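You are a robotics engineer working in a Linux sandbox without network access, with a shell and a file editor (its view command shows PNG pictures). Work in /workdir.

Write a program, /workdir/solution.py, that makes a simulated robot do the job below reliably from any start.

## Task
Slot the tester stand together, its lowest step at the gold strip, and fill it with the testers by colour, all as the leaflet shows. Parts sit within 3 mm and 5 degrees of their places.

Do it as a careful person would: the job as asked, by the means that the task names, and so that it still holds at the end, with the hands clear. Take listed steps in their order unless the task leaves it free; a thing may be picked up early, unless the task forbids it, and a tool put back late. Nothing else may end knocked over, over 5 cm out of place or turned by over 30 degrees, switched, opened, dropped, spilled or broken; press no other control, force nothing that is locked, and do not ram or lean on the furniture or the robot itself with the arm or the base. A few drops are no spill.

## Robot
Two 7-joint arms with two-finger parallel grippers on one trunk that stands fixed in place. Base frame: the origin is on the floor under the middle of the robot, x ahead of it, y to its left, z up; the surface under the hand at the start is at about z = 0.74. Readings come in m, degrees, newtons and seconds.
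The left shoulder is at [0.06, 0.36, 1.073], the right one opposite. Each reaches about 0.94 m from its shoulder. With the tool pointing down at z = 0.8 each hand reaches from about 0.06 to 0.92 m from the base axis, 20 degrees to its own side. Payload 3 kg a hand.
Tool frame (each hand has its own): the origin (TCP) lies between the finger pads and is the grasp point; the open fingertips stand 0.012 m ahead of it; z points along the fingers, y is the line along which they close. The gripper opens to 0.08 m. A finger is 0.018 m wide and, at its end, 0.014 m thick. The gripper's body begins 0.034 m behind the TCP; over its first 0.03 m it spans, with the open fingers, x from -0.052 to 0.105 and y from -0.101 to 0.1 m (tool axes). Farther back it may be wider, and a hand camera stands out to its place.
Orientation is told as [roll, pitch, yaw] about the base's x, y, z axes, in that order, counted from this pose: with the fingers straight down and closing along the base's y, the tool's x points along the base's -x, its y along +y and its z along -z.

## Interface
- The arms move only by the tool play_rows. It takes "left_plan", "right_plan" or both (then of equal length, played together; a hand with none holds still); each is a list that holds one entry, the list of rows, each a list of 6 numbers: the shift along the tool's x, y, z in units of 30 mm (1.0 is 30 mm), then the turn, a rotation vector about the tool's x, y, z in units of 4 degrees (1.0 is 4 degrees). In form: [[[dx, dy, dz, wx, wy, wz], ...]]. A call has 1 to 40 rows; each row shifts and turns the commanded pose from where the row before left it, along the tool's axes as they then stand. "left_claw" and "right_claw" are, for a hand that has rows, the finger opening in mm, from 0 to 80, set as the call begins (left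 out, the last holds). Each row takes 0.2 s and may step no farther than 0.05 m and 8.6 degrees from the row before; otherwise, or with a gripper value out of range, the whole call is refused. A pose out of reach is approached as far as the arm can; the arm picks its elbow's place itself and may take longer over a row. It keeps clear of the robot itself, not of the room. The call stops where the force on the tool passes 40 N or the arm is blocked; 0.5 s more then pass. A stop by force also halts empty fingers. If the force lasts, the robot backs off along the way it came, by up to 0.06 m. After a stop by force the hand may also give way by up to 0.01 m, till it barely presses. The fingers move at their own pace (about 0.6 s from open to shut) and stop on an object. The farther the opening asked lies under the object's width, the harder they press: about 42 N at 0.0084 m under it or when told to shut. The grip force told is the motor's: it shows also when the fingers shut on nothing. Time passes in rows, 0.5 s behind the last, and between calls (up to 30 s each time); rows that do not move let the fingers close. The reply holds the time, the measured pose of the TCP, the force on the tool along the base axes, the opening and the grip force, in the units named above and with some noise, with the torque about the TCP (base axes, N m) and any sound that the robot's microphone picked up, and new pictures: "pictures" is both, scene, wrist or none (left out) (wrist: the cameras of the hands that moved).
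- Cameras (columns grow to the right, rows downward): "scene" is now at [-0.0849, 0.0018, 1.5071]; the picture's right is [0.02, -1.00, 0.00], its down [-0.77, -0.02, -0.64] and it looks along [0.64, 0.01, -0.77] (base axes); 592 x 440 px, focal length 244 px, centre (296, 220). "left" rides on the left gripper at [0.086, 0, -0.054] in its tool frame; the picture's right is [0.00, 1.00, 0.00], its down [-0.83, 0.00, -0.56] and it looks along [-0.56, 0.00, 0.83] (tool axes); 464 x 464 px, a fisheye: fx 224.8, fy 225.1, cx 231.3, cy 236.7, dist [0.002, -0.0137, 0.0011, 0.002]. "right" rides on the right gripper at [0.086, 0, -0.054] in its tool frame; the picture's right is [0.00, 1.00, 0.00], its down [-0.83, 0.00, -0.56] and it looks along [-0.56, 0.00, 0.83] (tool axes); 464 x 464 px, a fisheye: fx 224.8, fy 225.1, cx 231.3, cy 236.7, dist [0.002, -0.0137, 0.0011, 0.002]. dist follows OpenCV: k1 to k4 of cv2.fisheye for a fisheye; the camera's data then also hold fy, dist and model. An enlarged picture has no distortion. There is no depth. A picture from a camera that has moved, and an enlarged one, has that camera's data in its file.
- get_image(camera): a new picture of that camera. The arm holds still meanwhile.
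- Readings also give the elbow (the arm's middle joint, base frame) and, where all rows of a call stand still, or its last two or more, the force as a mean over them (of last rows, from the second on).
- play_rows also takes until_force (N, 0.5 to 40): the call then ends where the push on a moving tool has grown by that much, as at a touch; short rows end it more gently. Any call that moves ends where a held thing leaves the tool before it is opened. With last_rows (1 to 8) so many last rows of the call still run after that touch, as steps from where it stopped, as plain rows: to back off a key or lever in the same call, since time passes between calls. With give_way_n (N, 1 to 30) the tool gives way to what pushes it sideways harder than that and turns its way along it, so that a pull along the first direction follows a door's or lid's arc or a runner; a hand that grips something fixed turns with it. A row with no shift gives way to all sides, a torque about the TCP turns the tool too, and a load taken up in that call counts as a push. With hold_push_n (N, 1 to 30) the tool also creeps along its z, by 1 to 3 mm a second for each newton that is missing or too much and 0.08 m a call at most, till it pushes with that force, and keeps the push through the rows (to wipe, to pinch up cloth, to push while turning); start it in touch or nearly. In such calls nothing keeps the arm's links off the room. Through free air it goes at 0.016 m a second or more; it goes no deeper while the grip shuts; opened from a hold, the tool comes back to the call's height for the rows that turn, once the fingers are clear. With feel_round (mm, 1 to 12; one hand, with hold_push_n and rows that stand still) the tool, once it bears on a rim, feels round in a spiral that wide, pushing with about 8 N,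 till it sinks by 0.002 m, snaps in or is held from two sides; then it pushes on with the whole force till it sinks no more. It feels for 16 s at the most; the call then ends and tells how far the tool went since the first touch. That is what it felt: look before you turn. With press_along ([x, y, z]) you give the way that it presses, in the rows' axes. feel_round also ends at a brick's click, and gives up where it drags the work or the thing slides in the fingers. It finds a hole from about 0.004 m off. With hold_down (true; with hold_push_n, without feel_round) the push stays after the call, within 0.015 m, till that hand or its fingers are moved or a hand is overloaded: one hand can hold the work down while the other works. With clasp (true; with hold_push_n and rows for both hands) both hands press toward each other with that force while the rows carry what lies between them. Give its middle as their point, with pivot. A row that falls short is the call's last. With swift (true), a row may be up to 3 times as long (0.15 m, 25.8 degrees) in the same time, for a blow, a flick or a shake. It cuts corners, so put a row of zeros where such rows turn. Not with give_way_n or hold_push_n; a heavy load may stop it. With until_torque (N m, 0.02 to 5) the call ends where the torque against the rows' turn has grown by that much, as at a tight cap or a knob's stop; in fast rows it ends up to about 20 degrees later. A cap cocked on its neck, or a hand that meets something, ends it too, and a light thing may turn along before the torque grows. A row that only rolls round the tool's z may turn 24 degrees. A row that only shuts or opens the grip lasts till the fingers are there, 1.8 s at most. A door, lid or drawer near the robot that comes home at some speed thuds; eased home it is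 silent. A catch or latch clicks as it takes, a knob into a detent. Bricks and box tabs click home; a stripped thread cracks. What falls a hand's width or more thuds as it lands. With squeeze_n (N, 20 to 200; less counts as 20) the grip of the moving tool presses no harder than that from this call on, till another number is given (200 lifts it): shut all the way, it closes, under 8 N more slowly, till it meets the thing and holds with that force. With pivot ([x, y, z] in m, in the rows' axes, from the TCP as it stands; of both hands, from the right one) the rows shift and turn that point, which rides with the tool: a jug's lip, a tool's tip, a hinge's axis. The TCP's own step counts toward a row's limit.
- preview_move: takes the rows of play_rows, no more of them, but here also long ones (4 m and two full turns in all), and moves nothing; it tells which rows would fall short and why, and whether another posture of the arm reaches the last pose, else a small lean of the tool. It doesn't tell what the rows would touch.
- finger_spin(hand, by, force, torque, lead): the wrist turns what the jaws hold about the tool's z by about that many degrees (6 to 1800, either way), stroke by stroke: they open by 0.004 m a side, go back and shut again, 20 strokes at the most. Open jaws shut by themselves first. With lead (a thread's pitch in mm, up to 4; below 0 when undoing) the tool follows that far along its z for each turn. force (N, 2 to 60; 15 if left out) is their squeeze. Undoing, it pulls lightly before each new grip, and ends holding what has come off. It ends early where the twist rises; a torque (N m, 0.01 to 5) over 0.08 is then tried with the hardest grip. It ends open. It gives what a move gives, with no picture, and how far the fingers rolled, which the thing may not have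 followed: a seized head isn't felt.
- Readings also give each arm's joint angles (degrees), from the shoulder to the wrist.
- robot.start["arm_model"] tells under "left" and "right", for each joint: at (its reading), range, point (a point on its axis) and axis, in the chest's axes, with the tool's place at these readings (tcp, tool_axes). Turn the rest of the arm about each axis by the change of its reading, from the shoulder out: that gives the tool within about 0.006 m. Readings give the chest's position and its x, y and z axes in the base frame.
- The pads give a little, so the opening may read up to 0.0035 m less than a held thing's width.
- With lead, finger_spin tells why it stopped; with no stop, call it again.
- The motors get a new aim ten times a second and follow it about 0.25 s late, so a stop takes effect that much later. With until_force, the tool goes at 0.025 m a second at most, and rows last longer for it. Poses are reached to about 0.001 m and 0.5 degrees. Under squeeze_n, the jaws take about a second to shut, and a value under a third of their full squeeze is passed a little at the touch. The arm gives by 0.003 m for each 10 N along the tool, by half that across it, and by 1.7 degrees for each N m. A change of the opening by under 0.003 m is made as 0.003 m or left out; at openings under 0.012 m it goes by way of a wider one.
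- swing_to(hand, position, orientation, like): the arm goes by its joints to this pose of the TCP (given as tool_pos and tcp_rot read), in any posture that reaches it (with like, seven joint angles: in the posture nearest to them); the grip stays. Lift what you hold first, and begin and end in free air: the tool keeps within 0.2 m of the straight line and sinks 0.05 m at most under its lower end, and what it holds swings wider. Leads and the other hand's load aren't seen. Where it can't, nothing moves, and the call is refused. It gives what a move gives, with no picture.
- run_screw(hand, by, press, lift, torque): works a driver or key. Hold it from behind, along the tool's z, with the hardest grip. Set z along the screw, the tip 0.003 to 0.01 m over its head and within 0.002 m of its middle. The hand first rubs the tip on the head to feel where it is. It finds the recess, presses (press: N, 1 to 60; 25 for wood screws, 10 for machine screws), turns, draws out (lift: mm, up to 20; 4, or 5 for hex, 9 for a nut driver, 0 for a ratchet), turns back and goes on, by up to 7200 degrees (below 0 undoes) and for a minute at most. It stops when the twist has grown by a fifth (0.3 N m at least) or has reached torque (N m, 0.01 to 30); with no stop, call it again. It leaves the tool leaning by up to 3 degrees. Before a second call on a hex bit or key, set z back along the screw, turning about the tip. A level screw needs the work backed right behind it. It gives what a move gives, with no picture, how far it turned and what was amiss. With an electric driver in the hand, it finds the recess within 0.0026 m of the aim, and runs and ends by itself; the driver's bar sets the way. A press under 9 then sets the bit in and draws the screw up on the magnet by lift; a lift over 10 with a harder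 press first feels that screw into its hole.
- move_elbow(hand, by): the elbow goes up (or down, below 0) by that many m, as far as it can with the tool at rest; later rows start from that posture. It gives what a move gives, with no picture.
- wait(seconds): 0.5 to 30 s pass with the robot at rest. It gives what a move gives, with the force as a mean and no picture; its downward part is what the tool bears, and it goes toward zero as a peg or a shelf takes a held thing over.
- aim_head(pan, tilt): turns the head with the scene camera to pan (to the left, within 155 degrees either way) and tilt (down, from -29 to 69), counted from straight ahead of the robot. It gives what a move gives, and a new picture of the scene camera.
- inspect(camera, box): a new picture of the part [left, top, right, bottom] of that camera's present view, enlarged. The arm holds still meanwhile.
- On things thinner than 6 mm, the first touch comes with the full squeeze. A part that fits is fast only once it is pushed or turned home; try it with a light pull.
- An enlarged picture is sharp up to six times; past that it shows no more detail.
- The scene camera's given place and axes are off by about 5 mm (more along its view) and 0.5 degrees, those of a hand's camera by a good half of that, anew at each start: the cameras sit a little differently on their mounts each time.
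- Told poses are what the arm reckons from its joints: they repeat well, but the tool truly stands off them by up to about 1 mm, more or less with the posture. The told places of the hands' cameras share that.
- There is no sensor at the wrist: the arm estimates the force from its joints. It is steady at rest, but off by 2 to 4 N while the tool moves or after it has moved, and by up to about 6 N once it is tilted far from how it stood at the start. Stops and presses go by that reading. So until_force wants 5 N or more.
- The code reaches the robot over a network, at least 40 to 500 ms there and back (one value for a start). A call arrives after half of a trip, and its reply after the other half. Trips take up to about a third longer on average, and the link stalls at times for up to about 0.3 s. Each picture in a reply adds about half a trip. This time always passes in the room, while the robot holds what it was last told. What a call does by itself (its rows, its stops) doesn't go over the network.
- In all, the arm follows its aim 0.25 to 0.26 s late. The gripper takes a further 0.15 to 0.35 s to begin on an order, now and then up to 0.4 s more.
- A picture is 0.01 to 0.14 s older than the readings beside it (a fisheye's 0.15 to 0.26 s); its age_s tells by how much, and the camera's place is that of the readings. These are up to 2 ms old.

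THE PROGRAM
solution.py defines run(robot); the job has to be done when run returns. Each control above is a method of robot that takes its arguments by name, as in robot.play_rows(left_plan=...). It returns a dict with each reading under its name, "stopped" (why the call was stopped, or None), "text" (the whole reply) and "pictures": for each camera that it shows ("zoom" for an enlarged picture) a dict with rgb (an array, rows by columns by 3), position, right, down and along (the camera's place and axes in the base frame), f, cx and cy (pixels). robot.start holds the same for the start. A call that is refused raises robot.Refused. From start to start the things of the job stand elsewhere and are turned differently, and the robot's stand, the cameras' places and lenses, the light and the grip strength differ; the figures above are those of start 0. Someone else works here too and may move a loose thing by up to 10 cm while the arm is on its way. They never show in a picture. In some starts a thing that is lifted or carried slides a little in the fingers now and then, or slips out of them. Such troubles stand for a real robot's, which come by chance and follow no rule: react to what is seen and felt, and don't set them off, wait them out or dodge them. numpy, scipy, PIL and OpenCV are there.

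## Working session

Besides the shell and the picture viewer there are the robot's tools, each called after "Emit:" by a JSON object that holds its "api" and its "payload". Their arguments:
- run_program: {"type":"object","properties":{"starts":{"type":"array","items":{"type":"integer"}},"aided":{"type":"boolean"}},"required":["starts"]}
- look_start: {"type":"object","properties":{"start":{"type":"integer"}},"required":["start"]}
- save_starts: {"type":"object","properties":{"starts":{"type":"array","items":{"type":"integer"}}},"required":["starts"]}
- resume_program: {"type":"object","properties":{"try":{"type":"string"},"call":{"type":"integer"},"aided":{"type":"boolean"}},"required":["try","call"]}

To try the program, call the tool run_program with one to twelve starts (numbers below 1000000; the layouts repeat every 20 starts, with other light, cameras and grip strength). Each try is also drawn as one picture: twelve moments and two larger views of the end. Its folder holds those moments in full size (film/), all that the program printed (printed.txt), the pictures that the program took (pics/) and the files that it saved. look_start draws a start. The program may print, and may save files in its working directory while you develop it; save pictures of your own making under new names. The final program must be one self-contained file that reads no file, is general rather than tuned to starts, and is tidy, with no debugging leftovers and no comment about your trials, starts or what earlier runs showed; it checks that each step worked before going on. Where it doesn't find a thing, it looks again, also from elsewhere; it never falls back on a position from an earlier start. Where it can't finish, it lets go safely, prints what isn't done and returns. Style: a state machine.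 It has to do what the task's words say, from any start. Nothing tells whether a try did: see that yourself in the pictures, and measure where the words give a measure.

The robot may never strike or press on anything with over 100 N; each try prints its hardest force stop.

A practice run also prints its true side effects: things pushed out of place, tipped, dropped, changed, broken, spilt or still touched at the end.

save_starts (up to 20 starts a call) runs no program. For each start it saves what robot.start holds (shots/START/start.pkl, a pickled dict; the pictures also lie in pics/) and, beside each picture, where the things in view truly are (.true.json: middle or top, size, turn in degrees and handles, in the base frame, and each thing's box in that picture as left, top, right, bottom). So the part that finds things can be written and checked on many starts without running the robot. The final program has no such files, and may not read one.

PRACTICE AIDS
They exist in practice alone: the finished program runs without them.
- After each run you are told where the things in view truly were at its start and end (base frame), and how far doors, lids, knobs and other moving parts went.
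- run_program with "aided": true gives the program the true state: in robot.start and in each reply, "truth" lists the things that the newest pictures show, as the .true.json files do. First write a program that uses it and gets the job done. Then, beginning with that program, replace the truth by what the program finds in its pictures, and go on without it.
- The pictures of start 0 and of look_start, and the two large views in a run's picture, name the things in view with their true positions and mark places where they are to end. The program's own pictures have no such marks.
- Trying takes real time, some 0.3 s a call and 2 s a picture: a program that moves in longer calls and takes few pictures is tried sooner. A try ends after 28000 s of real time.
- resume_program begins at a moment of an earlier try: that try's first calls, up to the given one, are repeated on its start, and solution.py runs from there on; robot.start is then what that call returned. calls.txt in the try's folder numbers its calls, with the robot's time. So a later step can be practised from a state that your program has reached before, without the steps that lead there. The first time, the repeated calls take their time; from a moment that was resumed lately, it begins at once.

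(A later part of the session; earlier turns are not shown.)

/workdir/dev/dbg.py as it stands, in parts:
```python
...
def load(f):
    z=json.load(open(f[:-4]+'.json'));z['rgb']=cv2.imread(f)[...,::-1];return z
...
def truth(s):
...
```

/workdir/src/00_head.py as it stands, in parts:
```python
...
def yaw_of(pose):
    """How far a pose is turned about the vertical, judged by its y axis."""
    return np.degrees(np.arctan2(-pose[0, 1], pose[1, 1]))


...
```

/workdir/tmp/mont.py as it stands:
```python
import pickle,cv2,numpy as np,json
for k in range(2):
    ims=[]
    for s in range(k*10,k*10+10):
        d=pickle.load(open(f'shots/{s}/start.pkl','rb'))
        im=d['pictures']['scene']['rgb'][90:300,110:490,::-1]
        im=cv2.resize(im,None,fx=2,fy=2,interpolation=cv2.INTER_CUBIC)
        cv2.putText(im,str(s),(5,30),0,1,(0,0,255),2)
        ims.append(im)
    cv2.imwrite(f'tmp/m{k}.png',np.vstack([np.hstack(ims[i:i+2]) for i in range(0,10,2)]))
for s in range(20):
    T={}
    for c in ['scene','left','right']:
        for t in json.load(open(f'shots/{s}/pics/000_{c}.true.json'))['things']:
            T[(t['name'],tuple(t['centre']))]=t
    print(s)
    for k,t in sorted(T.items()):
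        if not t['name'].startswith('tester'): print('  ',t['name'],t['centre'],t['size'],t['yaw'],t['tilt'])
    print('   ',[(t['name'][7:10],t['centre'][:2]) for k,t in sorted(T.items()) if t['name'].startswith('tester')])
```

```bash
cd /workdir; cat src/00_head.py src/10_shapes.py
```

```text
"""Slot the tester stand together and fill it with the testers, as its leaflet shows.

The job runs as a state machine (class Job). Things are found by their colours and then measured by
fitting their edges in the pictures; each one is measured again in the fingers and in its seat.
Lengths are in millimetres and angles in degrees; a pose is a 4 x 4 matrix in the base frame.
"""
from dataclasses import dataclass
from functools import cached_property

import cv2
import numpy as np
from scipy.spatial.transform import Rotation

TABLE_Z = 740.0


# ---------------------------------------------------------------------------------------------------
# Poses
# ---------------------------------------------------------------------------------------------------

def frame(position=(0, 0, 0), axes=None):
    pose = np.eye(4)
    pose[:3, 3] = position
    if axes is not None:
        pose[:3, :3] = axes
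    return pose


def shift(x=0.0, y=0.0, z=0.0):
    return frame((x, y, z))


def turn(x=0.0, y=0.0, z=0.0):
    """A turn by a rotation vector."""
    return frame(axes=Rotation.from_rotvec([x, y, z], degrees=True).as_matrix())


def nudge(change):
    """The pose for six numbers: a shift and a rotation vector."""
    return shift(*change[:3]) @ turn(*change[3:6])


def change_of(pose):
    """The six numbers of a pose; the reverse of nudge."""
    return np.r_[pose[:3, 3], Rotation.from_matrix(pose[:3, :3]).as_rotvec(degrees=True)]


def inverse(pose):
    return frame(-pose[:3, :3].T @ pose[:3, 3], pose[:3, :3].T)


def apply(pose, points):
    return np.asarray(points, float) @ pose[:3, :3].T + pose[:3, 3]


def yaw_of(pose):
    """How far a pose is turned about the vertical, judged by its y axis."""
    return np.degrees(np.arctan2(-pose[0, 1], pose[1, 1]))


def tilt_of(pose):
    return np.degrees(np.arccos(np.clip(pose[2, 2], -1, 1)))


def unit(vectors):
    vectors = np.asarray(vectors, float)
    return vectors / np.maximum(np.linalg.norm(vectors, axis=-1, keepdims=True), 1e-9)


def grid(*axes):
    return np.stack(np.meshgrid(*axes, indexing="ij"), -1).reshape(-1, len(axes))


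def circle(radius, count=24, centre=(0, 0)):
    angles = np.arange(count) * 2 * np.pi / count
    return np.c_[np.cos(angles), np.sin(angles)] * radius + centre


def rectangle(x0, x1, y0, y1):
    return np.array([(x0, y0), (x1, y0), (x1, y1), (x0, y1)], float)


# ---------------------------------------------------------------------------------------------------
# Shapes: edges for the cameras, solids for hiding and for keeping clear
# ---------------------------------------------------------------------------------------------------

@dataclass
class Solid:
    """A box, its upright edges rounded by radius (a cylinder where it has no width of its own)."""
    pose: np.ndarray
    half: np.ndarray
    radius: float = 0.0

    def moved(self, pose):
        return Solid(pose @ self.pose, self.half, self.radius)

    @property
    def extent(self):
        return self.half + (self.radius, self.radius, 0)

    def distance(self, points):
        excess = np.abs((points - self.pose[:3, 3]) @ self.pose[:3, :3]) - self.half
        x, y, z = excess[..., 0], excess[..., 1], excess[..., 2]
        side = np.hypot(np.maximum(x, 0), np.maximum(y, 0)) + np.minimum(np.maximum(x, y), 0) - self.radius
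        return np.hypot(np.maximum(side, 0), np.maximum(z, 0)) + np.minimum(np.maximum(side, z), 0)

    def hides(self, eye, points, grow=0.0):
        """Which of the points lie behind this solid as seen from eye."""
        start = (eye - self.pose[:3, 3]) @ self.pose[:3, :3]
        ray = (points - eye) @ self.pose[:3, :3]
        ray = np.where(np.abs(ray) < 1e-9, 1e-9, ray)
        near, far = (-self.extent - grow - start) / ray, (self.extent + grow - start) / ray
        enter, leave = np.minimum(near, far).max(-1), np.maximum(near, far).min(-1)
        return (enter < leave) & (enter < 1) & (leave > 0)

    def skin(self, step):
        """Points all over the surface."""
        points = grid(*[np.linspace(-e, e, int(np.ceil(2 * e / step)) + 1) for e in self.extent])
        points = points[(np.abs(points) > self.extent - 1e-6).any(1)]
        if self.radius:
            points[:, :2] *= np.minimum(1, self.radius / np.maximum(np.hypot(*points[:, :2].T), 1e-6))[:, None]
        return apply(self.pose, points)


def box(x0, x1, y0, y1, z0, z1):
    low, high = np.array([x0, y0, z0], float), np.array([x1, y1, z1], float)
    return Solid(frame((low + high) / 2), np.abs(high - low) / 2)


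def cylinder(radius, z0, z1):
    return Solid(shift(z=(z0 + z1) / 2), np.array([0, 0, abs(z1 - z0) / 2]), radius)


def moved(solids, pose):
    return [solid.moved(pose) for solid in solids]


def clearance(points, solids):
    """The least distance from each set of points (last axis but one) to the solids."""
    least = np.full(points.shape[:-2], 200.0)
    low, high = points.reshape(-1, 3).min(0), points.reshape(-1, 3).max(0)
    for solid in solids:
        reach = np.abs(solid.pose[:3, :3]) @ solid.extent + 60
        if (solid.pose[:3, 3] > low - reach).all() and (solid.pose[:3, 3] < high + reach).all():
            least = np.minimum(least, solid.distance(points).min(-1))
    return least


class Shape:
    """A flat-faced part. Each edge sample is a point, a tangent and the normals of its two faces."""

    def __init__(self, solids=()):
        self.solids = list(solids)
        self.samples = np.zeros((0, 4, 3))

    def line(self, a, b, face, other_face, step=4.0, least=1):
        a, b = np.array(a, float), np.array(b, float)
        count = max(least, int(np.linalg.norm(b - a) / step))
        shares = (np.arange(count) + 1) / (count + 1) if least > 1 else (np.arange(count) + 0.5) / count
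        rows = [(a + share * (b - a), unit(b - a), face, other_face) for share in shares]
        self.samples = np.concatenate([self.samples, np.array(rows, float)])

    def prism(self, outline, low, high, upright=False):
        """An anticlockwise outline in x, y drawn out along z, or (upright) one in x, z drawn out along y."""
        order = [0, 2, 1] if upright else [0, 1, 2]
        outline = np.array(outline, float)
        sides = np.roll(outline, -1, 0) - outline
        normals = np.c_[unit(sides[:, ::-1] * (1, -1)), np.zeros(len(sides))][:, order]
        axis = np.eye(3)[2][order]
        for i, (corner, side) in enumerate(zip(outline, sides)):
            ends = [np.r_[corner, level][order] for level in (low, high)]
            self.line(*ends, normals[i - 1], normals[i], step=3.0, least=4)
            if np.hypot(*side) > 4:
                for end, face in zip(ends, (-axis, axis)):
                    self.line(end, end + np.r_[side, 0][order], normals[i], face)
        return self

    def rim(self, outline, z, up=1):
        """The outline of an opening or an inlay in a level face."""
        for a, b in zip(outline, np.roll(outline, -1, 0)):
            self.line((*a, z), (*b, z), (0, 0, up), (0, 0, up), step=3.0)
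        return self

    def add(self, other, pose):
        samples = other.samples @ pose[:3, :3].T
        samples[:, 0] += pose[:3, 3]
        self.samples = np.concatenate([self.samples, samples])
        self.solids += moved(other.solids, pose)
        return self

    def edges(self, eye):
        """Points and tangents of the edges that show from eye."""
        points, tangents = self.samples[:, 0], self.samples[:, 1]
        facing = np.einsum("nk,nfk->nf", unit(eye - points), self.samples[:, 2:])
        grazing = (facing.min(1) > 0) & (facing.min(1) < 0.06)
        seen = (facing.max(1) > 0.01) & ~grazing
        for solid in self.solids:
            seen &= ~solid.hides(eye, points + 0.3 * self.samples[:, 2:].sum(1), grow=-0.1)
        return points[seen], tangents[seen]

    @cached_property
    def skin(self):
        return np.concatenate([solid.skin(10) for solid in self.solids])


class Turned(Shape):
    """A round part: a stack of (radius, bottom, top) cylinders on the z axis."""

    def __init__(self, *stack):
        super().__init__(cylinder(*piece) for piece in stack)
        self.stack = stack

    def edges(self, eye):
        points, tangents = [], []
        bearing, span = np.arctan2(eye[1], eye[0]), np.hypot(*eye[:2])
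        for index, (radius, bottom, top) in enumerate(self.stack):
            limb = np.arccos(min(1.0, radius / max(span, 1e-6)))
            for angle in (bearing - limb, bearing + limb) if limb > 0.2 else ():
                for z in np.arange(bottom + 2, top - 1, 2.0):
                    points.append((radius * np.cos(angle), radius * np.sin(angle), z))
                    tangents.append((0, 0, 1))
            ends = [(bottom, -1)] * (index == 0) + [(top, 1)] * (index == len(self.stack) - 1)
            for z, outward in ends:
                arc = np.pi if (eye[2] - z) * outward > 0 else limb
                for angle in bearing + np.linspace(-arc, arc, int(arc * radius) + 1):
                    points.append((radius * np.cos(angle), radius * np.sin(angle), z))
                    tangents.append((-np.sin(angle), np.cos(angle), 0))
        points, tangents = np.array(points, float), np.array(tangents, float)
        along_ray = eye + (points - eye)[:, None] * np.linspace(0.5, 0.995, 60)[:, None]
        seen = clearance(along_ray, self.solids) > -0.5
        return points[seen], tangents[seen]


CHAMFER = 1.5
STEPS = ((-73, 20), (-15, 52), (43, 84))  # middle and height of the cheek's steps


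def tab(middle, width, foot, height):
    """The outline of a chamfered tab, from right to left."""
    right, left, top, ease = middle + width / 2, middle - width / 2, foot + height, CHAMFER
    return [(right, foot), (right, top - ease), (right - ease, top), (left + ease, top), (left, top - ease), (left, foot)]


def notch(middle, width, mouth, depth):
    """The outline of a notch with a chamfered mouth, from right to left; it opens upward if depth > 0."""
    right, left, ease = middle + width / 2, middle - width / 2, np.sign(depth) * CHAMFER
    return [(right + CHAMFER, mouth), (right, mouth - ease), (right, mouth - depth),
            (left, mouth - depth), (left, mouth - ease), (left - CHAMFER, mouth)]


def make_cheek():
    """x runs from the low front to the post at the back; z = 0 is the shoulder above the tenon."""
    outline = [(-102, 0), (-80, 0), (-80, -12.5), (-78.5, -14), (78.5, -14), (80, -12.5), (80, 0), (102, 0), (102, 134.5)]
    outline += notch(87, 7, 134.5, 22) + [(72, 134.5)]
    solids = [box(-80, 80, -4.5, 4.5, -14, 0), box(72, 102, -4.5, 4.5, 0, 134.5)]
    for middle, height in STEPS[::-1]:
        outline += [(middle + 29, height)] + (notch(5, 7, height, 20) if height == 52 else [])
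        outline += tab(middle, 20, height, 12) + [(middle - 29, height)]
        solids += [box(middle - 29, middle + 29, -4.5, 4.5, 0, height),
                   box(middle - 10, middle + 10, -4.5, 4.5, height, height + 11)]
    return Shape(solids).prism(outline, -4.5, 4.5, upright=True)


def make_board(height, notch_depth):
    """The brace or the sign, standing on its notched edge."""
    outline = [(-125, 0)] + notch(-110, 10, 0, -notch_depth)[::-1] + notch(110, 10, 0, -notch_depth)[::-1]
    outline += [(125, 0), (125, height), (-125, height)]
    return Shape([box(-125, 125, -3, 3, 0, height)]).prism(outline, -3, 3, upright=True)


def make_shelf(pockets, radius):
    shape = Shape([box(-125, 125, -27, 27, 0, 12)]).prism(rectangle(-125, 125, -27, 27), 0, 12)
    for x in (-110, 110):
        hole = rectangle(x - 5, x + 5, -10.5, 10.5)
        shape.rim(hole, 12).rim(hole, 0, up=-1)
    for x in pockets:
        shape.rim(circle(radius, 32, (x, 0)), 12)
    return shape


def make_plinth():
    """z = 0 is the top; the gold strip runs along the front, at -y."""
    shape = Shape([box(-135, 135, -112, 112, -26, 0)]).prism(rectangle(-135, 135, -112, 112), -26, 0)
    for x in (-110, 110):
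        shape.rim(rectangle(x - 5, x + 5, -75.5, 85.5), 0)
    return shape.rim(rectangle(-90, 90, -110, -100), 0)


BOTTLE_POCKETS, POT_POCKETS = (-75, -25, 25, 75), (-64.5, 0, 64.5)
PLINTH, CHEEK, BRACE, SIGN = make_plinth(), make_cheek(), make_board(40, 20), make_board(110, 14)
BOTTLE_SHELF, POT_SHELF = make_shelf(BOTTLE_POCKETS, 14.75), make_shelf(POT_POCKETS, 21)
SPRAY = Turned((13.9, 0, 53), (9.3, 57, 88))
DROPPER = Turned((13.9, 0, 53), (9.3, 57, 70), (5.6, 70, 88))
POT = Turned((19.5, 0, 28), (20, 28, 41))
RACK = Shape([box(-135, 135, -95, 95, -20, 0)]).prism(rectangle(-135, 135, -95, 95), -20, 0)
RACK_SLOTS = ((CHEEK, shift(y=75)), (CHEEK, shift(y=25)), (BRACE, shift(0, -25, -14)), (SIGN, shift(0, -75, -14)))
```

```bash
cd /workdir; cat src/20_vision.py; cat dev/dbg.py
```

```text
# ---------------------------------------------------------------------------------------------------
# Pictures
# ---------------------------------------------------------------------------------------------------

TABLE_RGB = np.array([116, 140, 165], np.float32) / 255
# Hue, saturation and brightness of each material, once a picture is balanced on the table's blue.
COLOURS = {
    "table": (210, 0.30, 0.60), "shade": (212, 0.30, 0.38), "wood": (39, 0.40, 0.68), "walnut": (23, 0.37, 0.32),
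    "rack": (31, 0.48, 0.42), "sign": (110, 0.18, 0.20), "white": (60, 0.04, 0.80), "grey": (60, 0.04, 0.50),
    "yellow": (45, 0.69, 0.72), "green": (112, 0.32, 0.58), "pink": (340, 0.29, 0.72), "purple": (264, 0.44, 0.52),
    "teal": (178, 0.55, 0.52), "black": (220, 0.06, 0.21), "brown": (17, 0.52, 0.33), "red": (2, 0.63, 0.50),
    "orange": (28, 0.70, 0.72), "blue": (228, 0.55, 0.48),
}


def sample(image, pixels):
    """The image's values at an array of pixels with three axes; 0 outside."""
    pixels = np.clip(pixels, -1e4, 1e4).astype(np.float32)
    return cv2.remap(image, pixels[..., 0], pixels[..., 1], cv2.INTER_LINEAR)


class View:
    """A picture, with the pose of its camera and the solids of the hand that carries it."""

    def __init__(self, picture, correction=np.eye(4), hand=()):
        self.rgb = np.asarray(picture["rgb"], np.float32) / 255
        axes = np.array([picture["right"], picture["down"], picture["along"]], float).T
        self.told = frame(np.array(picture["position"]) * 1000, Rotation.from_matrix(axes).as_matrix())
        self.pose = self.told @ correction
        self.focal = np.array([picture["f"], picture.get("fy", picture["f"])], float)
        self.centre = np.array([picture["cx"], picture["cy"]], float)
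        self.distortion = picture["dist"] if picture.get("model") == "fisheye" else None
        self.size = np.array(self.rgb.shape[1::-1])
        self.hand = list(hand)

    @property
    def eye(self):
        return self.pose[:3, 3]

    def project(self, points):
        """Pixels of points that are given in the camera's axes."""
        if self.distortion is None:
            return self.centre + self.focal * points[..., :2] / np.maximum(points[..., 2:], 1e-3)
        radius = np.maximum(np.hypot(points[..., 0], points[..., 1]), 1e-9)
        angle = np.minimum(np.arctan2(radius, points[..., 2]), 1.5)
        bent = angle * (1 + sum(k * angle ** (2 * i + 2) for i, k in enumerate(self.distortion)))
        return self.centre + self.focal * points[..., :2] * (bent / radius)[..., None]

    def pixels(self, points):
        return self.project(apply(inverse(self.pose), points))

    def contains(self, pixels, margin=3):
        inside = ((pixels > margin) & (pixels < self.size - 1 - margin)).all(-1)
        if self.distortion is not None:
            inside &= np.linalg.norm(pixels - self.size / 2, axis=-1) < self.size[0] / 2 + 12 - margin
        return inside

    @cached_property
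    def free(self):
        """1 where the picture shows the room, 0 where it shows the hand or nothing."""
        mask = self.contains(grid(*map(np.arange, self.size)), 0).reshape(self.size).T.astype(np.uint8).copy()
        for solid in self.hand:
            points = solid.skin(8)
            for piece in np.array_split(points[np.argsort(self.pixels(points)[:, 0])], 1 + len(points) // 150):
                cv2.fillConvexPoly(mask, cv2.convexHull(self.pixels(piece).round().astype(np.int32)), 0)
        return cv2.erode(mask, np.ones((7, 7), np.uint8)).astype(np.float32)

    @cached_property
    def gradient(self):
        smooth = np.log(cv2.GaussianBlur(self.rgb, (0, 0), 0.8) + 0.12)
        return [cv2.Sobel(smooth, cv2.CV_32F, dx, 1 - dx, scale=1 / 8) for dx in (1, 0)]

    @cached_property
    def balanced(self):
        """The picture scaled so that the table has its own blue."""
        pixels = self.pixels(grid(np.arange(300, 800, 8), np.arange(-550, 550, 8), [TABLE_Z]))[None]
        seen = sample(self.rgb, pixels)[sample(self.free, pixels) > 0.99]
        blueness = (seen[:, 2] - seen[:, 0]) / (seen.sum(1) + 0.1)
        if len(seen) < 30:
            return self.rgb
        table = seen[blueness > np.percentile(blueness, 90) - 0.045]
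        return cv2.GaussianBlur(self.rgb, (0, 0), 0.6) * TABLE_RGB / np.median(table, 0)

    @cached_property
    def materials(self):
        """For each material, how likely each pixel shows it."""
        hue, saturation, brightness = cv2.split(cv2.cvtColor(self.balanced.astype(np.float32), cv2.COLOR_RGB2HSV))
        hue, brightness = np.radians(hue), np.log(brightness + 0.04)
        likely = {}
        for name, (h, s, v) in COLOURS.items():
            off_hue = 2 * saturation * s * (1 - np.cos(hue - np.float32(np.radians(h)))) / 0.055 ** 2
            off_rest = ((saturation - s) / (0.05 + 0.1 * s)) ** 2 + ((brightness - np.float32(np.log(v + 0.04))) / 0.24) ** 2
            likely[name] = (1 + (off_hue + off_rest) / 8) ** -5
        total = sum(likely.values()) + 0.002
        return {name: (value / total).astype(np.float32) for name, value in likely.items()}


# ---------------------------------------------------------------------------------------------------
# Finding things roughly, by colour
# ---------------------------------------------------------------------------------------------------

TABLE_AREA = (130, 1080, -760, 800)
CELL = 4.0


def patch(materials, weight, points):
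    """Points of a thing (z above the table) that should, or if weight < 0 should not, show these materials."""
    return tuple(materials.split()), weight, np.array(points, float)


def slab(x0, x1, y0, y1, z, step=16):
    return grid(*[np.linspace(a, b, int((b - a) / step) + 1) for a, b in ((x0, x1), (y0, y1))], [z])


def border(x, y, z):
    points = slab(-x, x, -y, y, z)
    return points[(np.abs(points[:, :2]) > (x - 1, y - 1)).any(1)]


def rings(radius, heights, count=6):
    return [(*point, z) for z in heights for point in circle(radius, count)]


def search(views, patches, yaws=(0,), area=TABLE_AREA, count=1, apart=30):
    """The best matches of a thing's patches on the table, as (score, pose on the table)."""
    rim = int(max(np.hypot(*points[:, :2].T).max() for _, _, points in patches) / CELL) + 2
    xs, ys = (np.arange(low - rim * CELL, high + rim * CELL, CELL) for low, high in (area[:2], area[2:]))
    layers = []
    for materials, weight, points in patches:
        for z in np.unique(points[:, 2]):
            plane = grid(xs, ys, [TABLE_Z + z]).reshape(len(xs), len(ys), 3)
            shown, seen = 0, 1e-3
            for view in views:
                pixels = view.pixels(plane)
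                shown = shown + sample(sum(view.materials[name] for name in materials) * view.free, pixels)
                seen = seen + sample(view.free, pixels)
            layers.append((shown / seen * (weight / len(points)), points[points[:, 2] == z]))
    rows, columns = len(xs) - 2 * rim, len(ys) - 2 * rim
    scores = np.zeros((len(yaws), rows, columns), np.float32)
    for score, yaw in zip(scores, yaws):
        for layer, points in layers:
            for i, j in (apply(turn(z=yaw), points)[:, :2] / CELL).round().astype(int) + rim:
                score += layer[i:i + rows, j:j + columns]
    best, best_yaw, matches = scores.max(0), scores.argmax(0), []
    for _ in range(count):
        i, j = np.unravel_index(best.argmax(), best.shape)
        matches.append((float(best[i, j]), shift(xs[i + rim], ys[j + rim], TABLE_Z) @ turn(z=yaws[best_yaw[i, j]])))
        cv2.circle(best, (int(j), int(i)), int(apart / CELL), -1, -1)
    return matches


# ---------------------------------------------------------------------------------------------------
# Measuring things, by their edges
# ---------------------------------------------------------------------------------------------------

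@dataclass
class Fit:
    pose: np.ndarray
    quality: float  # the share of the expected edges that the pictures show
    count: int      # how many edge samples were expected


def edge_profiles(view, pixels, normals, reach):
    """The strength (0 to 1) of edges found across each expected edge, and their exact offsets."""
    offsets = np.arange(-reach - 1, reach + 2)
    line = pixels[:, None] + offsets[:, None] * normals[:, None]
    tangents = normals[:, ::-1] * (1, -1)
    gx, gy = (sum(sample(part, line + along * tangents[:, None]) for along in (-1.5, 0, 1.5)) / 3 for part in view.gradient)
    across, along = (np.linalg.norm(gx * way[:, :1, None] + gy * way[:, 1:, None], axis=-1) for way in (normals, tangents))
    before, here, after = across[:, :-2], across[:, 1:-1], across[:, 2:]
    clean = np.maximum(here - 1.5 * along[:, 1:-1], 0) ** 2
    strength = clean / (clean + 0.025 ** 2) * (here > before) * (here >= after) * view.contains(line[:, 1:-1])
    return strength, offsets[1:-1] + 0.5 * (after - before) / np.maximum(2 * here - before - after, 1e-9)


def gather_edges(shape, views, placing, guess, spread, blockers):
    """For the shape's edges in sight: how they move with each unknown, and the edges found near them."""
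    found = []
    for view in views:
        to_camera = placing(guess, view)
        points, tangents = shape.edges(inverse(to_camera)[:3, 3])
        pixels = view.project(apply(to_camera, points))
        ways = view.project(apply(to_camera, points + 0.1 * tangents)) - pixels
        lengths = np.linalg.norm(ways, axis=1)
        seen = view.contains(pixels) & (lengths * np.linalg.norm(apply(to_camera, points), axis=1) > 0.02 * view.focal[0])
        in_room = apply(view.pose @ to_camera, points)
        for solid in list(blockers) + view.hand:
            seen &= ~solid.hides(view.eye, in_room + 1.0 * unit(view.eye - in_room), grow=-0.2)
        if seen.any():
            points, pixels, normals = points[seen], pixels[seen], unit(ways[seen, ::-1] * (1, -1))
            slopes = [((view.project(apply(placing(guess + 0.01 * step, view), points)) - pixels) * normals).sum(1) * 100
                      for step in np.eye(len(guess))]
            found.append((view, pixels, normals, np.array(slopes).T))
    if not found:
        return None
    slopes = np.concatenate([item[3] for item in found])
    reach = int(np.clip(2.2 * np.percentile(np.linalg.norm(slopes * spread, axis=1), 85), 5, 60))
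    profiles = [edge_profiles(view, pixels, normals, reach) for view, pixels, normals, _ in found]
    return slopes, np.concatenate([p[0] for p in profiles]), np.concatenate([p[1] for p in profiles])


def best_jump(slopes, strength, spread, guess, prior):
    """The change of the unknowns that lays most expected edges on found ones, by narrowing random trials."""
    random = np.random.default_rng(0)
    chosen = random.permutation(len(slopes))[:450]
    slopes, strength, reach = slopes[chosen], strength[chosen].astype(np.float32), strength.shape[1] // 2
    width = max(1.0, 0.2 * np.median(np.linalg.norm(slopes * spread, axis=1)))
    seeds, scatter = np.zeros((1, len(spread))), spread
    for _ in range(5):
        trials = seeds[random.integers(len(seeds), size=2500)] + random.normal(size=(2500, len(spread))) * scatter
        trials = np.concatenate([seeds, trials])
        padded = np.pad(strength, ((0, 0), (int(3 * width) + 2,) * 2))
        near = np.max([np.roll(padded, k, 1) * np.exp(-0.5 * (k / width) ** 2)
                       for k in range(-int(2.5 * width), int(2.5 * width) + 1)], 0)
        columns = np.clip((trials @ slopes.T + reach + int(3 * width) + 2.5).astype(int), 0, near.shape[1] - 1)
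        scores = near[np.arange(len(slopes)), columns].mean(1) - 0.002 * (((guess + trials) / prior) ** 2).sum(1)
        seeds = trials[np.argsort(-scores)[:25]]
        scatter, width = scatter * 0.45, max(0.9, width * 0.7)
    return seeds[0]


def fit_edges(shape, views, placing, prior, blockers=(), jumps=2):
    """Fit unknowns, expected near 0 within prior, where placing(unknowns, view) puts the shape in a camera."""
    prior = np.maximum(np.array(prior, float), 1e-4)
    guess, quality, count = np.zeros(len(prior)), 0.0, 0
    for stage, share in enumerate([1, 0.4][:jumps] + [0, 0]):
        edges = gather_edges(shape, views, placing, guess, prior * share, blockers)
        if edges is None or len(edges[0]) < 12:
            return guess, 0.0, 0
        slopes, strength, offsets = edges
        change = best_jump(slopes, strength, prior * share, guess, prior) if share else np.zeros(len(prior))
        for width in (1.5, 1.0, 0.8, 0.7, 0.7):
            misses = offsets - (slopes @ change)[:, None]
            match = strength * np.exp(-0.5 * (misses / width) ** 2)
            weights, misses = match.max(1), misses[np.arange(len(match)), match.argmax(1)]
            weighted = slopes.T * weights
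            change += np.linalg.solve(weighted @ slopes + np.diag(prior ** -2.0),
                                      weighted @ misses - (guess + change) / prior ** 2)
        guess, quality, count = guess + change, float(((np.abs(misses) < 1.0) & (weights > 0.15)).mean()), len(misses)
    return guess, quality, count


def fit_pose(shape, views, pose, prior, blockers=(), pivot=np.eye(4), jumps=2):
    """Measure a thing expected at pose; prior tells how far it may be off along and about the pivot's axes."""
    def placed(change):
        return pose @ pivot @ nudge(change) @ inverse(pivot)

    change, quality, count = fit_edges(shape, views, lambda change, view: inverse(view.pose) @ placed(change),
                                       prior, blockers, jumps)
    return Fit(placed(change), quality, count)

import sys,glob,json,pickle
exec(''.join(open(f).read() for f in sorted(glob.glob('/workdir/src/*.py'))))
def load(f):
    z=json.load(open(f[:-4]+'.json'));z['rgb']=cv2.imread(f)[...,::-1];return z
def overlay(view,items,scale=2,blockers=(),im=None):
    if im is None: im=cv2.resize((view.rgb[...,::-1]*255).astype(np.uint8),None,fx=scale,fy=scale,interpolation=cv2.INTER_CUBIC)
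    for shape,pose,col in items:
        P,_=shape.edges(apply(inverse(pose),view.eye)); P=apply(pose,P)
        ok=np.ones(len(P),bool)
        for s in list(blockers)+view.hand: ok&=~s.hides(view.eye,P+unit(view.eye-P),-0.2)
        for u in (view.pixels(P[ok])+0.5)*scale-0.5:
            if 0<=u[0]<im.shape[1]-1 and 0<=u[1]<im.shape[0]-1: im[int(u[1]+.5),int(u[0]+.5)]=col
    return im
def tpose(t,dz):
    return shift(*(np.array(t['centre'])*1000+[0,0,dz]))@turn(z=t['yaw'])
def truth(s):
    T=json.load(open(f'/workdir/shots/{s%20}/pics/000_scene.true.json'))['things']
    N=['plinth','cheek1','cheek2','brace','sign','white','yellow','green','pshelf','brown','red','orange','blue','bshelf','pink','purple']
    dz={'plinth':13,'cheek1':-60.5,'cheek2':-60.5,'brace':-20,'sign':-55,'pshelf':-6,'bshelf':-6}
    out={n:tpose(t,dz.get(n,0)) for n,t in zip(N,T)}
    for n in out:
        if n not in dz: out[n][2,3]=740
    return out
```

```bash
cd /workdir; cat solution.py; cat dev/lib0.py; python3 -c "
import pickle
s=pickle.load(open('shots/0/start.pkl','rb'))
print(s.keys())
import pprint
pprint.pprint(s['arm_model'])
print(s['text'][:1500])
"; cat shots/0/pics/000_scene.true.json | head -c 2500
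```

```text
import numpy as np, pickle, time
from scipy.spatial.transform import Rotation as Rot
R0=np.diag([-1.,1.,-1.])
def Rz(d): return Rot.from_euler('z',d,degrees=True).as_matrix()
def Ry(d): return Rot.from_euler('y',d,degrees=True).as_matrix()
def Rx(d): return Rot.from_euler('x',d,degrees=True).as_matrix()
class B:
    def __init__(s,robot):
        s.r=robot; s.last=robot.start; s.log=[]
    def pose(s,h):
        return np.array(s.last[h+'_tool_pos']), Rot.from_euler('xyz',s.last[h+'_tcp_rot'],degrees=True).as_matrix()@R0
    def rows(s,h,p1,R1,step=0.04,ang=7):
        p,R=s.pose(h)
        p1=np.array(p1,float)
        if R1 is None: R1=R
        rv=Rot.from_matrix(R.T@R1).as_rotvec()
        n=int(max(1,np.ceil(np.linalg.norm(p1-p)/step),np.ceil(np.degrees(np.linalg.norm(rv))/ang)))
        out=[];d=(p1-p)/n;dR=Rot.from_rotvec(rv/n).as_matrix()
        for i in range(n):
            out.append(list(R.T@d/0.03)+list(np.degrees(rv/n)/4)); R=R@dR
        return [[float(x) for x in r] for r in out]
    def go(s,h,p1,R1=None,claw=None,step=0.04,ang=7,**kw):
        rows=s.rows(h,p1,R1,step,ang)
        while rows:
            a={h+'_plan':[rows[:40]]}; rows=rows[40:]
            if claw is not None: a[h+'_claw']=claw
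            s.last=s.r.play_rows(**a,**kw)
            if s.last['stopped']: break
        p,R=s.pose(h)
        print(h,'->',np.round(p1,4),'at',p,s.last[h+'_tcp_rot'],'F',s.last[h+'_contact_force'],'gap',s.last[h+'_finger_gap'],s.last[h+'_finger_force'],'q',s.last[h+'_joint angles'],s.last['stopped'] or '')
        return s.last
    def claw(s,h,mm,**kw):
        s.last=s.r.play_rows(**{h+'_plan':[[[0]*6]],h+'_claw':mm},**kw)
        print('claw',s.last[h+'_finger_gap'],s.last[h+'_finger_force'],s.last[h+'_tool_pos'],s.last[h+'_contact_force'])
    def look(s,h,target,direction,dist,yaw_hint):
        """put hand camera at target - dist*direction; picture's right = yaw_hint"""
        a=np.array(direction,float);a/=np.linalg.norm(a)
        r=np.array(yaw_hint,float);r-=a*(r@a);r/=np.linalg.norm(r)
        d=np.cross(a,r)
        C=np.array([[0,1,0],[-.8277,0,-.5612],[-.5612,0,.8277]]).T
        R=np.array([r,d,a]).T@C.T
        p=np.array(target)-dist*a-R@np.array([.086,0,-.054])
        return s.go(h,p,R)
    def zoom(s,cam,box,name=None):
        r=s.r.inspect(camera=cam,box=[int(b) for b in box])
        z=r['pictures']['zoom']; print('zoom',name,z['f'],z['cx'],z['cy'])
        return z
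def proj(b,h,P):
    p,R=b.pose(h)
    C=np.array([[0,1,0],[-.8277,0,-.5612],[-.5612,0,.8277]]).T
    c=(R@C).T@(np.array(P)-p-R@np.array([.086,0,-.054]))
    r=np.hypot(c[0],c[1]);t=np.arctan2(r,c[2])
    return np.array([231.3,236.7])+225*t*c[:2]/max(r,1e-9)
def run(robot):
    b=B(robot); S={}
    def tiles(name,h,pts,half=45):
        S[name]=[]; b.last=robot.wait(seconds=0.5); S[name+'_pose']=b.pose('right')
        for P in pts:
            u=proj(b,h,P); S[name].append(b.zoom(h,[u[0]-half,u[1]-half,u[0]+half,u[1]+half],name))
        pickle.dump(S,open('tiles.pkl','wb'))
    H=np.array([0.5,-0.15,1.0])
    b.go('right',H,R0,claw=40)
    b.go('left',[0.47,0.4,1.05],Rz(-90)@R0)
    b.look('left',H+[0,0,0.05],[0,-1,0],0.45,[1,0,0])
    tiles('hand_x','left',[H+[0,0,0.07]],80)
    b.go('right',H,Rz(90)@R0)
    tiles('hand_y','left',[H+[0,0,0.07]],80)
    tiles('fing_y','left',[H+[0,0,0.02]],35)
    for name,xy,z in (('spray',[0.588,-0.447],0.815),('drop',[0.405,-0.32],0.803),('pot',[0.379,-0.223],0.772)):
        Y=Rz(0 if name!='spray' else 90)@R0
        if name=='spray': xy=[0.394,0.018]; Y=Rz(90)@R0
        b.go('right',xy+[0.95],Y,claw=50)
        b.go('right',xy+[z],Y,step=0.02)
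        b.claw('right',0)
        b.go('right',xy+[0.95],Y)
        b.go('right',H+[0,0.1,0.08],Rz(90)@R0)
        tiles(name,'left',[H+[0,0.1,0.06]],40)
        robot.get_image(camera='right')
        b.go('right',xy+[0.95],Y)
        b.go('right',xy+[z+0.0005],Y,step=0.02)
        b.claw('right',50)
        b.go('right',xy+[0.95],Y)
    b.go('right',[0.659,-0.192,0.95],R0,claw=30)
    b.go('right',[0.659,-0.192,0.835],R0,step=0.01,until_force=8)
    b.claw('right',0)
    b.go('right',[0.659,-0.192,0.95],R0)
    b.go('right',H+[0,0.1,0.02],R0)
    tiles('cheek','left',[H+[0.04,0.1,0.05]],40)
    robot.get_image(camera='right')
    b.go('right',H+[0,0.1,0.12],Rz(90)@R0)
    tiles('cheek_y','left',[H+[0,0.1,0.04]],30)
    b.go('right',[0.55,-0.3,1.1],R0)
    b.go('left',[0.4,0.5,1.15],None)
    b.zoom('scene',[330,150,410,235]); 
    b.zoom('scene',[150,105,300,205]); 
import numpy as np, pickle, time
from scipy.spatial.transform import Rotation as Rot
R0=np.diag([-1.,1.,-1.])
def Rz(d): return Rot.from_euler('z',d,degrees=True).as_matrix()
def Ry(d): return Rot.from_euler('y',d,degrees=True).as_matrix()
def Rx(d): return Rot.from_euler('x',d,degrees=True).as_matrix()
class B:
    def __init__(s,robot):
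        s.r=robot; s.last=robot.start; s.log=[]
    def pose(s,h):
        return np.array(s.last[h+'_tool_pos']), Rot.from_euler('xyz',s.last[h+'_tcp_rot'],degrees=True).as_matrix()@R0
    def rows(s,h,p1,R1,step=0.04,ang=7):
        p,R=s.pose(h)
        p1=np.array(p1,float)
        if R1 is None: R1=R
        rv=Rot.from_matrix(R.T@R1).as_rotvec()
        n=int(max(1,np.ceil(np.linalg.norm(p1-p)/step),np.ceil(np.degrees(np.linalg.norm(rv))/ang)))
        out=[];d=(p1-p)/n;dR=Rot.from_rotvec(rv/n).as_matrix()
        for i in range(n):
            out.append(list(R.T@d/0.03)+list(np.degrees(rv/n)/4)); R=R@dR
        return [[float(x) for x in r] for r in out]
    def go(s,h,p1,R1=None,claw=None,step=0.04,ang=7,**kw):
        rows=s.rows(h,p1,R1,step,ang)
        while rows:
            a={h+'_plan':[rows[:40]]}; rows=rows[40:]
            if claw is not None: a[h+'_claw']=claw
            s.last=s.r.play_rows(**a,**kw)
            if s.last['stopped']: break
        p,R=s.pose(h)
        print(h,'->',np.round(p1,4),'at',p,s.last[h+'_tcp_rot'],'F',s.last[h+'_contact_force'],'gap',s.last[h+'_finger_gap'],s.last[h+'_finger_force'],'q',s.last[h+'_joint angles'],s.last['stopped'] or '')
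        return s.last
    def claw(s,h,mm,**kw):
        s.last=s.r.play_rows(**{h+'_plan':[[[0]*6]],h+'_claw':mm},**kw)
        print('claw',s.last[h+'_finger_gap'],s.last[h+'_finger_force'],s.last[h+'_tool_pos'],s.last[h+'_contact_force'])
    def look(s,h,target,direction,dist,yaw_hint):
        """put hand camera at target - dist*direction; picture's right = yaw_hint"""
        a=np.array(direction,float);a/=np.linalg.norm(a)
        r=np.array(yaw_hint,float);r-=a*(r@a);r/=np.linalg.norm(r)
        d=np.cross(a,r)
        C=np.array([[0,1,0],[-.8277,0,-.5612],[-.5612,0,.8277]]).T
        R=np.array([r,d,a]).T@C.T
        p=np.array(target)-dist*a-R@np.array([.086,0,-.054])
        return s.go(h,p,R)
    def zoom(s,cam,box,name=None):
        r=s.r.inspect(camera=cam,box=[int(b) for b in box])
        z=r['pictures']['zoom']; print('zoom',name,z['f'],z['cx'],z['cy'])
        return z
dict_keys(['stopped', 'text', 'time_s', 'left_tool_pos', 'left_tcp_rot', 'left_contact_force', 'left_wrist_torque', 'left_finger_gap', 'left_finger_force', 'left_joint angles', 'left_elbow', 'right_tool_pos', 'right_tcp_rot', 'right_contact_force', 'right_wrist_torque', 'right_finger_gap', 'right_finger_force', 'right_joint angles', 'right_elbow', 'chest position', 'chest axes', 'head pan, tilt', 'pictures', 'arm_model'])
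{'left': {'at': [3.92, 1.01, -0.14, 115.16, 0.0, 63.84, 3.76],
          'axis': [[0.0, 0.0, -1.0],
                   [0.0683, 0.9977, 0.0],
                   [-0.0176, 0.0012, -0.9998],
                   [0.0658, 0.9978, 0.0],
                   [-0.8955, 0.0591, 0.4411],
                   [0.0658, 0.9978, 0.0],
                   [0.0002, 0.0, 1.0]],
          'point': [[0.06, 0.36, 0.0],
                    [0.06, 0.36, 0.0],
                    [0.0656, 0.3596, 0.316],
                    [0.1479, 0.3542, 0.3145],
                    [0.5281, 0.3291, 0.2192],
                    [0.5281, 0.3291, 0.2192],
                    [0.6158, 0.3233, 0.1122]],
          'range': [[-164.0, 164.0],
                    [-99.0, 99.0],
                    [-164.0, 164.0],
                    [6.0, 174.0],
                    [-164.0, 164.0],
                    [-33.0, 179.0],
                    [-209.0, 119.0]],
          'slides': [False, False, False, False, False, False, False],
          'tcp': [0.6158, 0.3233, 0.0122],
          'tool_axes': [[-1.0, 0.0003, 0.0002],
                        [0.0003, 1.0, 0.0],
                        [-0.0002, 0.0, -1.0]]},
 'right': {'at': [8.83, -3.38, 4.88, 129.09, 0.36, 54.3, 13.51],
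           'axis': [[0.0, 0.0, 1.0],
                    [-0.1534, 0.9882, 0.0],
                    [-0.0583, -0.009, 0.9983],
                    [-0.2368, 0.9715, -0.005],
                    [0.7894, 0.1894, -0.5839],
                    [-0.2333, 0.9724, 0.0001],
                    [-0.0004, 0.0, -1.0]],
           'point': [[0.06, -0.36, 0.0],
                     [0.06, -0.36, 0.0],
                     [0.0416, -0.3629, 0.3155],
                     [0.1216, -0.3433, 0.3203],
                     [0.4715, -0.2589, 0.163],
                     [0.4715, -0.2589, 0.163],
                     [0.557, -0.2383, 0.056]],
           'range': [[-164.0, 164.0],
                     [-99.0, 99.0],
                     [-164.0, 164.0],
                     [6.0, 174.0],
                     [-164.0, 164.0],
                     [-33.0, 179.0],
                     [-209.0, 119.0]],
           'slides': [False, False, False, False, False, False, False],
           'tcp': [0.5569, -0.2383, -0.044],
           'tool_axes': [[-1.0, 0.0003, 0.0004],
                         [0.0003, 1.0, 0.0],
                         [-0.0004, 0.0, -1.0]]}}
time_s: 0.0
left_tool_pos: [0.616, 0.3231, 1.0853]
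left_tcp_rot: [0.0, 0.0, 0.0]
left_contact_force: [0.0, 0.0, 0.0]
left_wrist_torque: [0.0, 0.0, 0.0]
left_finger_gap: 0.0799
left_finger_force: 0.1
left_joint angles: [3.9, 1.0, -0.1, 115.2, 0.0, 63.8, 3.8]
left_elbow: [0.1481, 0.3541, 1.387]
right_tool_pos: [0.5569, -0.2386, 1.0291]
right_tcp_rot: [0.0, 0.0, 0.0]
right_contact_force: [0.0, 0.0, 0.0]
right_wrist_torque: [0.0, 0.0, 0.0]
right_finger_gap: 0.0799
right_finger_force: 0.0
right_joint angles: [8.8, -3.4, 4.9, 129.1, 0.4, 54.3, 13.5]
right_elbow: [0.1221, -0.343, 1.3927]
chest position: [-0.0, -0.0, 1.073]
chest axes: [[1.0, -0.0002, 0.0], [0.0002, 1.0, 0.0], [0.0, 0.0, 1.0]]
head pan, tilt: [1.3, 50.2]
{"time_s": 0.0, "things": [{"name": "stand plinth", "centre": [0.588, -0.025, 0.753], "size": [0.27, 0.224, 0.026], "yaw": -7.0, "tilt": 0, "foot_top_z": [0.74, 0.766], "box": [273, 185, 334, 242]}, {"name": "stepped cheek", "centre": [0.635, -0.192, 0.82], "size": [0.204, 0.009, 0.149], "yaw": 0.0, "tilt": 0, "foot_top_z": [0.746, 0.895], "box": [341, 162, 349, 221]}, {"name": "stepped cheek", "centre": [0.634, -0.242, 0.82], "size": [0.204, 0.009, 0.149], "yaw": 0.0, "tilt": 0, "foot_top_z": [0.746, 0.895], "box": [352, 166, 362, 221]}, {"name": "cross brace", "centre": [0.634, -0.292, 0.766], "size": [0.25, 0.006, 0.04], "yaw": 0.0, "tilt": 0, "foot_top_z": [0.746, 0.786], "box": [363, 179, 376, 227]}, {"name": "header sign", "centre": [0.634, -0.342, 0.801], "size": [0.25, 0.006, 0.11], "yaw": 0.0, "tilt": 0, "foot_top_z": [0.746, 0.856], "box": [374, 167, 394, 227]}, {"name": "tester pot", "centre": [0.379, -0.223, 0.76], "size": [0.04, 0.04, 0.041], "yaw": 20.0, "tilt": 0, "foot_top_z": [0.74, 0.781], "box": [355, 247, 368, 262]}, {"name": "tester pot", "centre": [0.343, 0.102, 0.76], "size": [0.04, 0.04,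 0.041], "yaw": 78.0, "tilt": 0, "foot_top_z": [0.74, 0.781], "box": [264, 254, 276, 269]}, {"name": "tester pot", "centre": [0.343, -0.374, 0.76], "size": [0.04, 0.04, 0.041], "yaw": -153.0, "tilt": 0, "foot_top_z": [0.74, 0.781], "box": [399, 256, 414, 271]}, {"name": "pot shelf", "centre": [0.561, 0.3, 0.746], "size": [0.25, 0.054, 0.012], "yaw": 3.0, "tilt": 0, "foot_top_z": [0.74, 0.752], "box": [215, 194, 237, 243]}, {"name": "tester dropper", "centre": [0.482, 0.5, 0.784], "size": [0.028, 0.028, 0.089], "yaw": 134.0, "tilt": 0, "foot_top_z": [0.74, 0.829], "box": [163, 217, 177, 235]}, {"name": "tester dropper", "centre": [0.405, -0.32, 0.784], "size": [0.028, 0.028, 0.089], "yaw": -160.0, "tilt": 0, "foot_top_z": [0.74, 0.829], "box": [381, 237, 394, 254]}, {"name": "tester dropper", "centre": [0.408, 0.093, 0.784], "size": [0.028, 0.028, 0.089], "yaw": 99.0, "tilt": 0, "foot_top_z": [0.74, 0.829], "box": [270, 234, 278, 252]}, {"name": "tester dropper", "centre": [0.409, -0.04, 0.784], "size": [0.028, 0.028, 0.089], "yaw": -175.0, "tilt": 0, "foot_top_z": [0.74, 0.829], "box": [306, 235, 315, 252]}, {"name": "bottle shelf", "centre": [0.566, 0.216, 0.746], "size": [0.25, 0.054, 0.012], "yaw": 0.0, "tilt": 0, "foot_top_z": [0.74, 0.752], "box": [236, 194, 258, 242]}, {"name": "tester spray", "centre": [0.394, 0.018, 0.784], "size": [0.028, 0.
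```

View /workdir/start0/pics/000_scene.png

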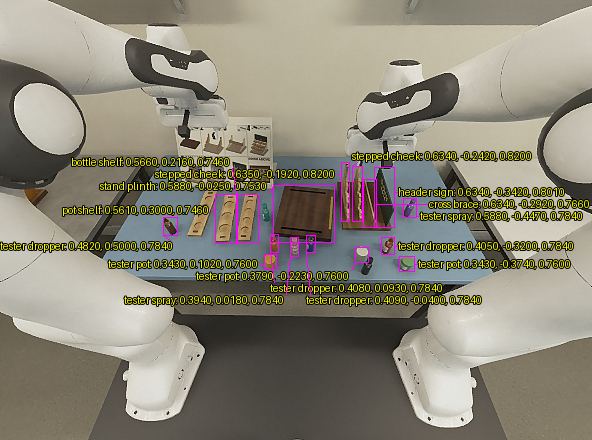

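```bash
cd /workdir; cat dev/mont.py; python3 -c "
import pickle,cv2,numpy as np
ims=[]
for s in (21,23,26):
    S=pickle.load(open(f'runs/008_start{s}/survey.pkl','rb'))
    print({k:(type(v), len(v)) for k,v in S.items()})
    row=[cv2.resize(t['rgb'][...,::-1],(720,535)) for t in S['tiles']]
    print([ (t['rgb'].shape,t['f'],t['cx'],t['cy']) for t in S['tiles']])
    ims.append(np.hstack(row))
cv2.imwrite('tmp/a.png',np.vstack(ims))
"; python3 - <<'E'
import sys; sys.path.insert(0,'dev')
from dbg import *
for s in range(20):
    T=truth(s)
    f=lambda n:'%4d %4d %4d'%(T[n][0,3],T[n][1,3],yaw_of(T[n]))
    print(s,'P',f('plinth'),'| c1',f('cheek1'),'| sign',f('sign'),'| ps',f('pshelf'),'| bs',f('bshelf'))
E
```

```text
import sys,cv2,glob,numpy as np
# usage: mont.py out cols size files...
out,cols,size=sys.argv[1],int(sys.argv[2]),int(sys.argv[3])
ims=[]
for f in sys.argv[4:]:
    rot=f.endswith(':r'); f=f[:-2] if rot else f
    i=cv2.imread(f)
    if rot: i=np.ascontiguousarray(i[::-1,::-1])
    i=cv2.resize(i,(size,int(size*i.shape[0]/i.shape[1])),interpolation=cv2.INTER_AREA if size<i.shape[1] else cv2.INTER_CUBIC)
    cv2.putText(i,f.split('/')[-1][:-4],(3,14),0,0.45,(0,0,255),1)
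    ims.append(i)
rows=[]
for k in range(0,len(ims),cols):
    r=ims[k:k+cols];h=max(i.shape[0] for i in r)
    r=[np.pad(i,((0,h-i.shape[0]),(0,0),(0,0))) for i in r]
    while len(r)<cols: r.append(r[0]*0)
    rows.append(np.hstack(r))
cv2.imwrite(out,np.vstack(rows))
{'left': (<class 'dict'>, 12), 'right': (<class 'dict'>, 12), 'scene': (<class 'dict'>, 9), 'tiles': (<class 'list'>, 2), 'leaf': (<class 'dict'>, 9)}
[((440, 592, 3), 665.2, 428.5, 205.9), ((440, 592, 3), 665.2, 39.5, 160.8)]
{'left': (<class 'dict'>, 12), 'right': (<class 'dict'>, 12), 'scene': (<class 'dict'>, 9), 'tiles': (<class 'list'>, 2), 'leaf': (<class 'dict'>, 9)}
[((440, 592, 3), 634.9, 400.3, 242.6), ((440, 592, 3), 634.9, 31.0, 186.2)]
{'left': (<class 'dict'>, 12), 'right': (<class 'dict'>, 12), 'scene': (<class 'dict'>, 9), 'tiles': (<class 'list'>, 2), 'leaf': (<class 'dict'>, 9)}
[((440, 592, 3), 826.6, 555.4, 225.6), ((440, 592, 3), 826.6, 73.3, 225.6)]
0 P  588  -25   -7 | c1  635 -192    0 | sign  634 -342    0 | ps  561  300    3 | bs  566  216    0
1 P  722  112  -92 | c1  706 -130   15 | sign  747 -274   15 | ps  695  416    1 | bs  691  311    2
2 P  591   16 -101 | c1  590 -181    2 | sign  596 -331    2 | ps  589  322   -1 | bs  589  222    2
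3 P  606   54   82 | c1  585 -135    0 | sign  585 -285    0 | ps  578  356   -2 | bs  566  257   -4
4 P  592  -71  -86 | c1  632 -265   -1 | sign  628 -415   -1 | ps  604  214    0 | bs  567  128   -2
5 P  597    9  -97 | c1  617 -207    3 | sign  624 -357    3 | ps  580  306   -1 | bs  586  216   -6
6 P  676  -70 -176 | c1  596 -249    5 | sign  609 -399    5 | ps  504  468  178 | bs  532  187   13
7 P  738   64 -105 | c1  807 -163   -4 | sign  796 -312   -4 | ps  695  359    3 | bs  719  279   -2
8 P  613  -32  -84 | c1  596 -229   -1 | sign  593 -379   -1 | ps  551  276    0 | bs  586  175   -3
9 P  808   91 -180 | c1  716  -75    4 | sign  728 -225    4 | ps  695  414 -179 | bs  697  323    2
10 P  689  -13   91 | c1  580 -213   12 | sign  610 -360   12 | ps  574  282   -3 | bs  568  186   -7
11 P  571   74  -91 | c1  568 -104   -1 | sign  566 -254   -1 | ps  599  345   -2 | bs  567  259    1
12 P  711  -55  -94 | c1  730 -243   -2 | sign  724 -393   -2 | ps  685  255    0 | bs  642  162   -9
13 P  710  -75  -81 | c1  722 -320   -6 | sign  706 -469   -6 | ps  663  244   15 | bs  691  127   -3
14 P  649  -38  -92 | c1  650 -238    6 | sign  665 -388    6 | ps  611  235    9 | bs  652  144    0
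15 P  504  -80    2 | c1  505 -282  -17 | sign  461 -425  -17 | ps  468  262    0 | bs  485  170    0
16 P  768   37 -180 | c1  704 -121   -2 | sign  699 -270   -2 | ps  619  316    4 | bs  658  207    6
17 P  503  -39  -94 | c1  602 -226   -1 | sign  600 -376   -1 | ps  471  265    3 | bs  471  184    0
18 P  611   53  -91 | c1  599 -161    5 | sign  612 -310    5 | ps  603  349    2 | bs  613  259    0
19 P  615  -19 -174 | c1  666 -229  -13 | sign  629 -374  -13 | ps  559  320   -2 | bs  556  221    3
```

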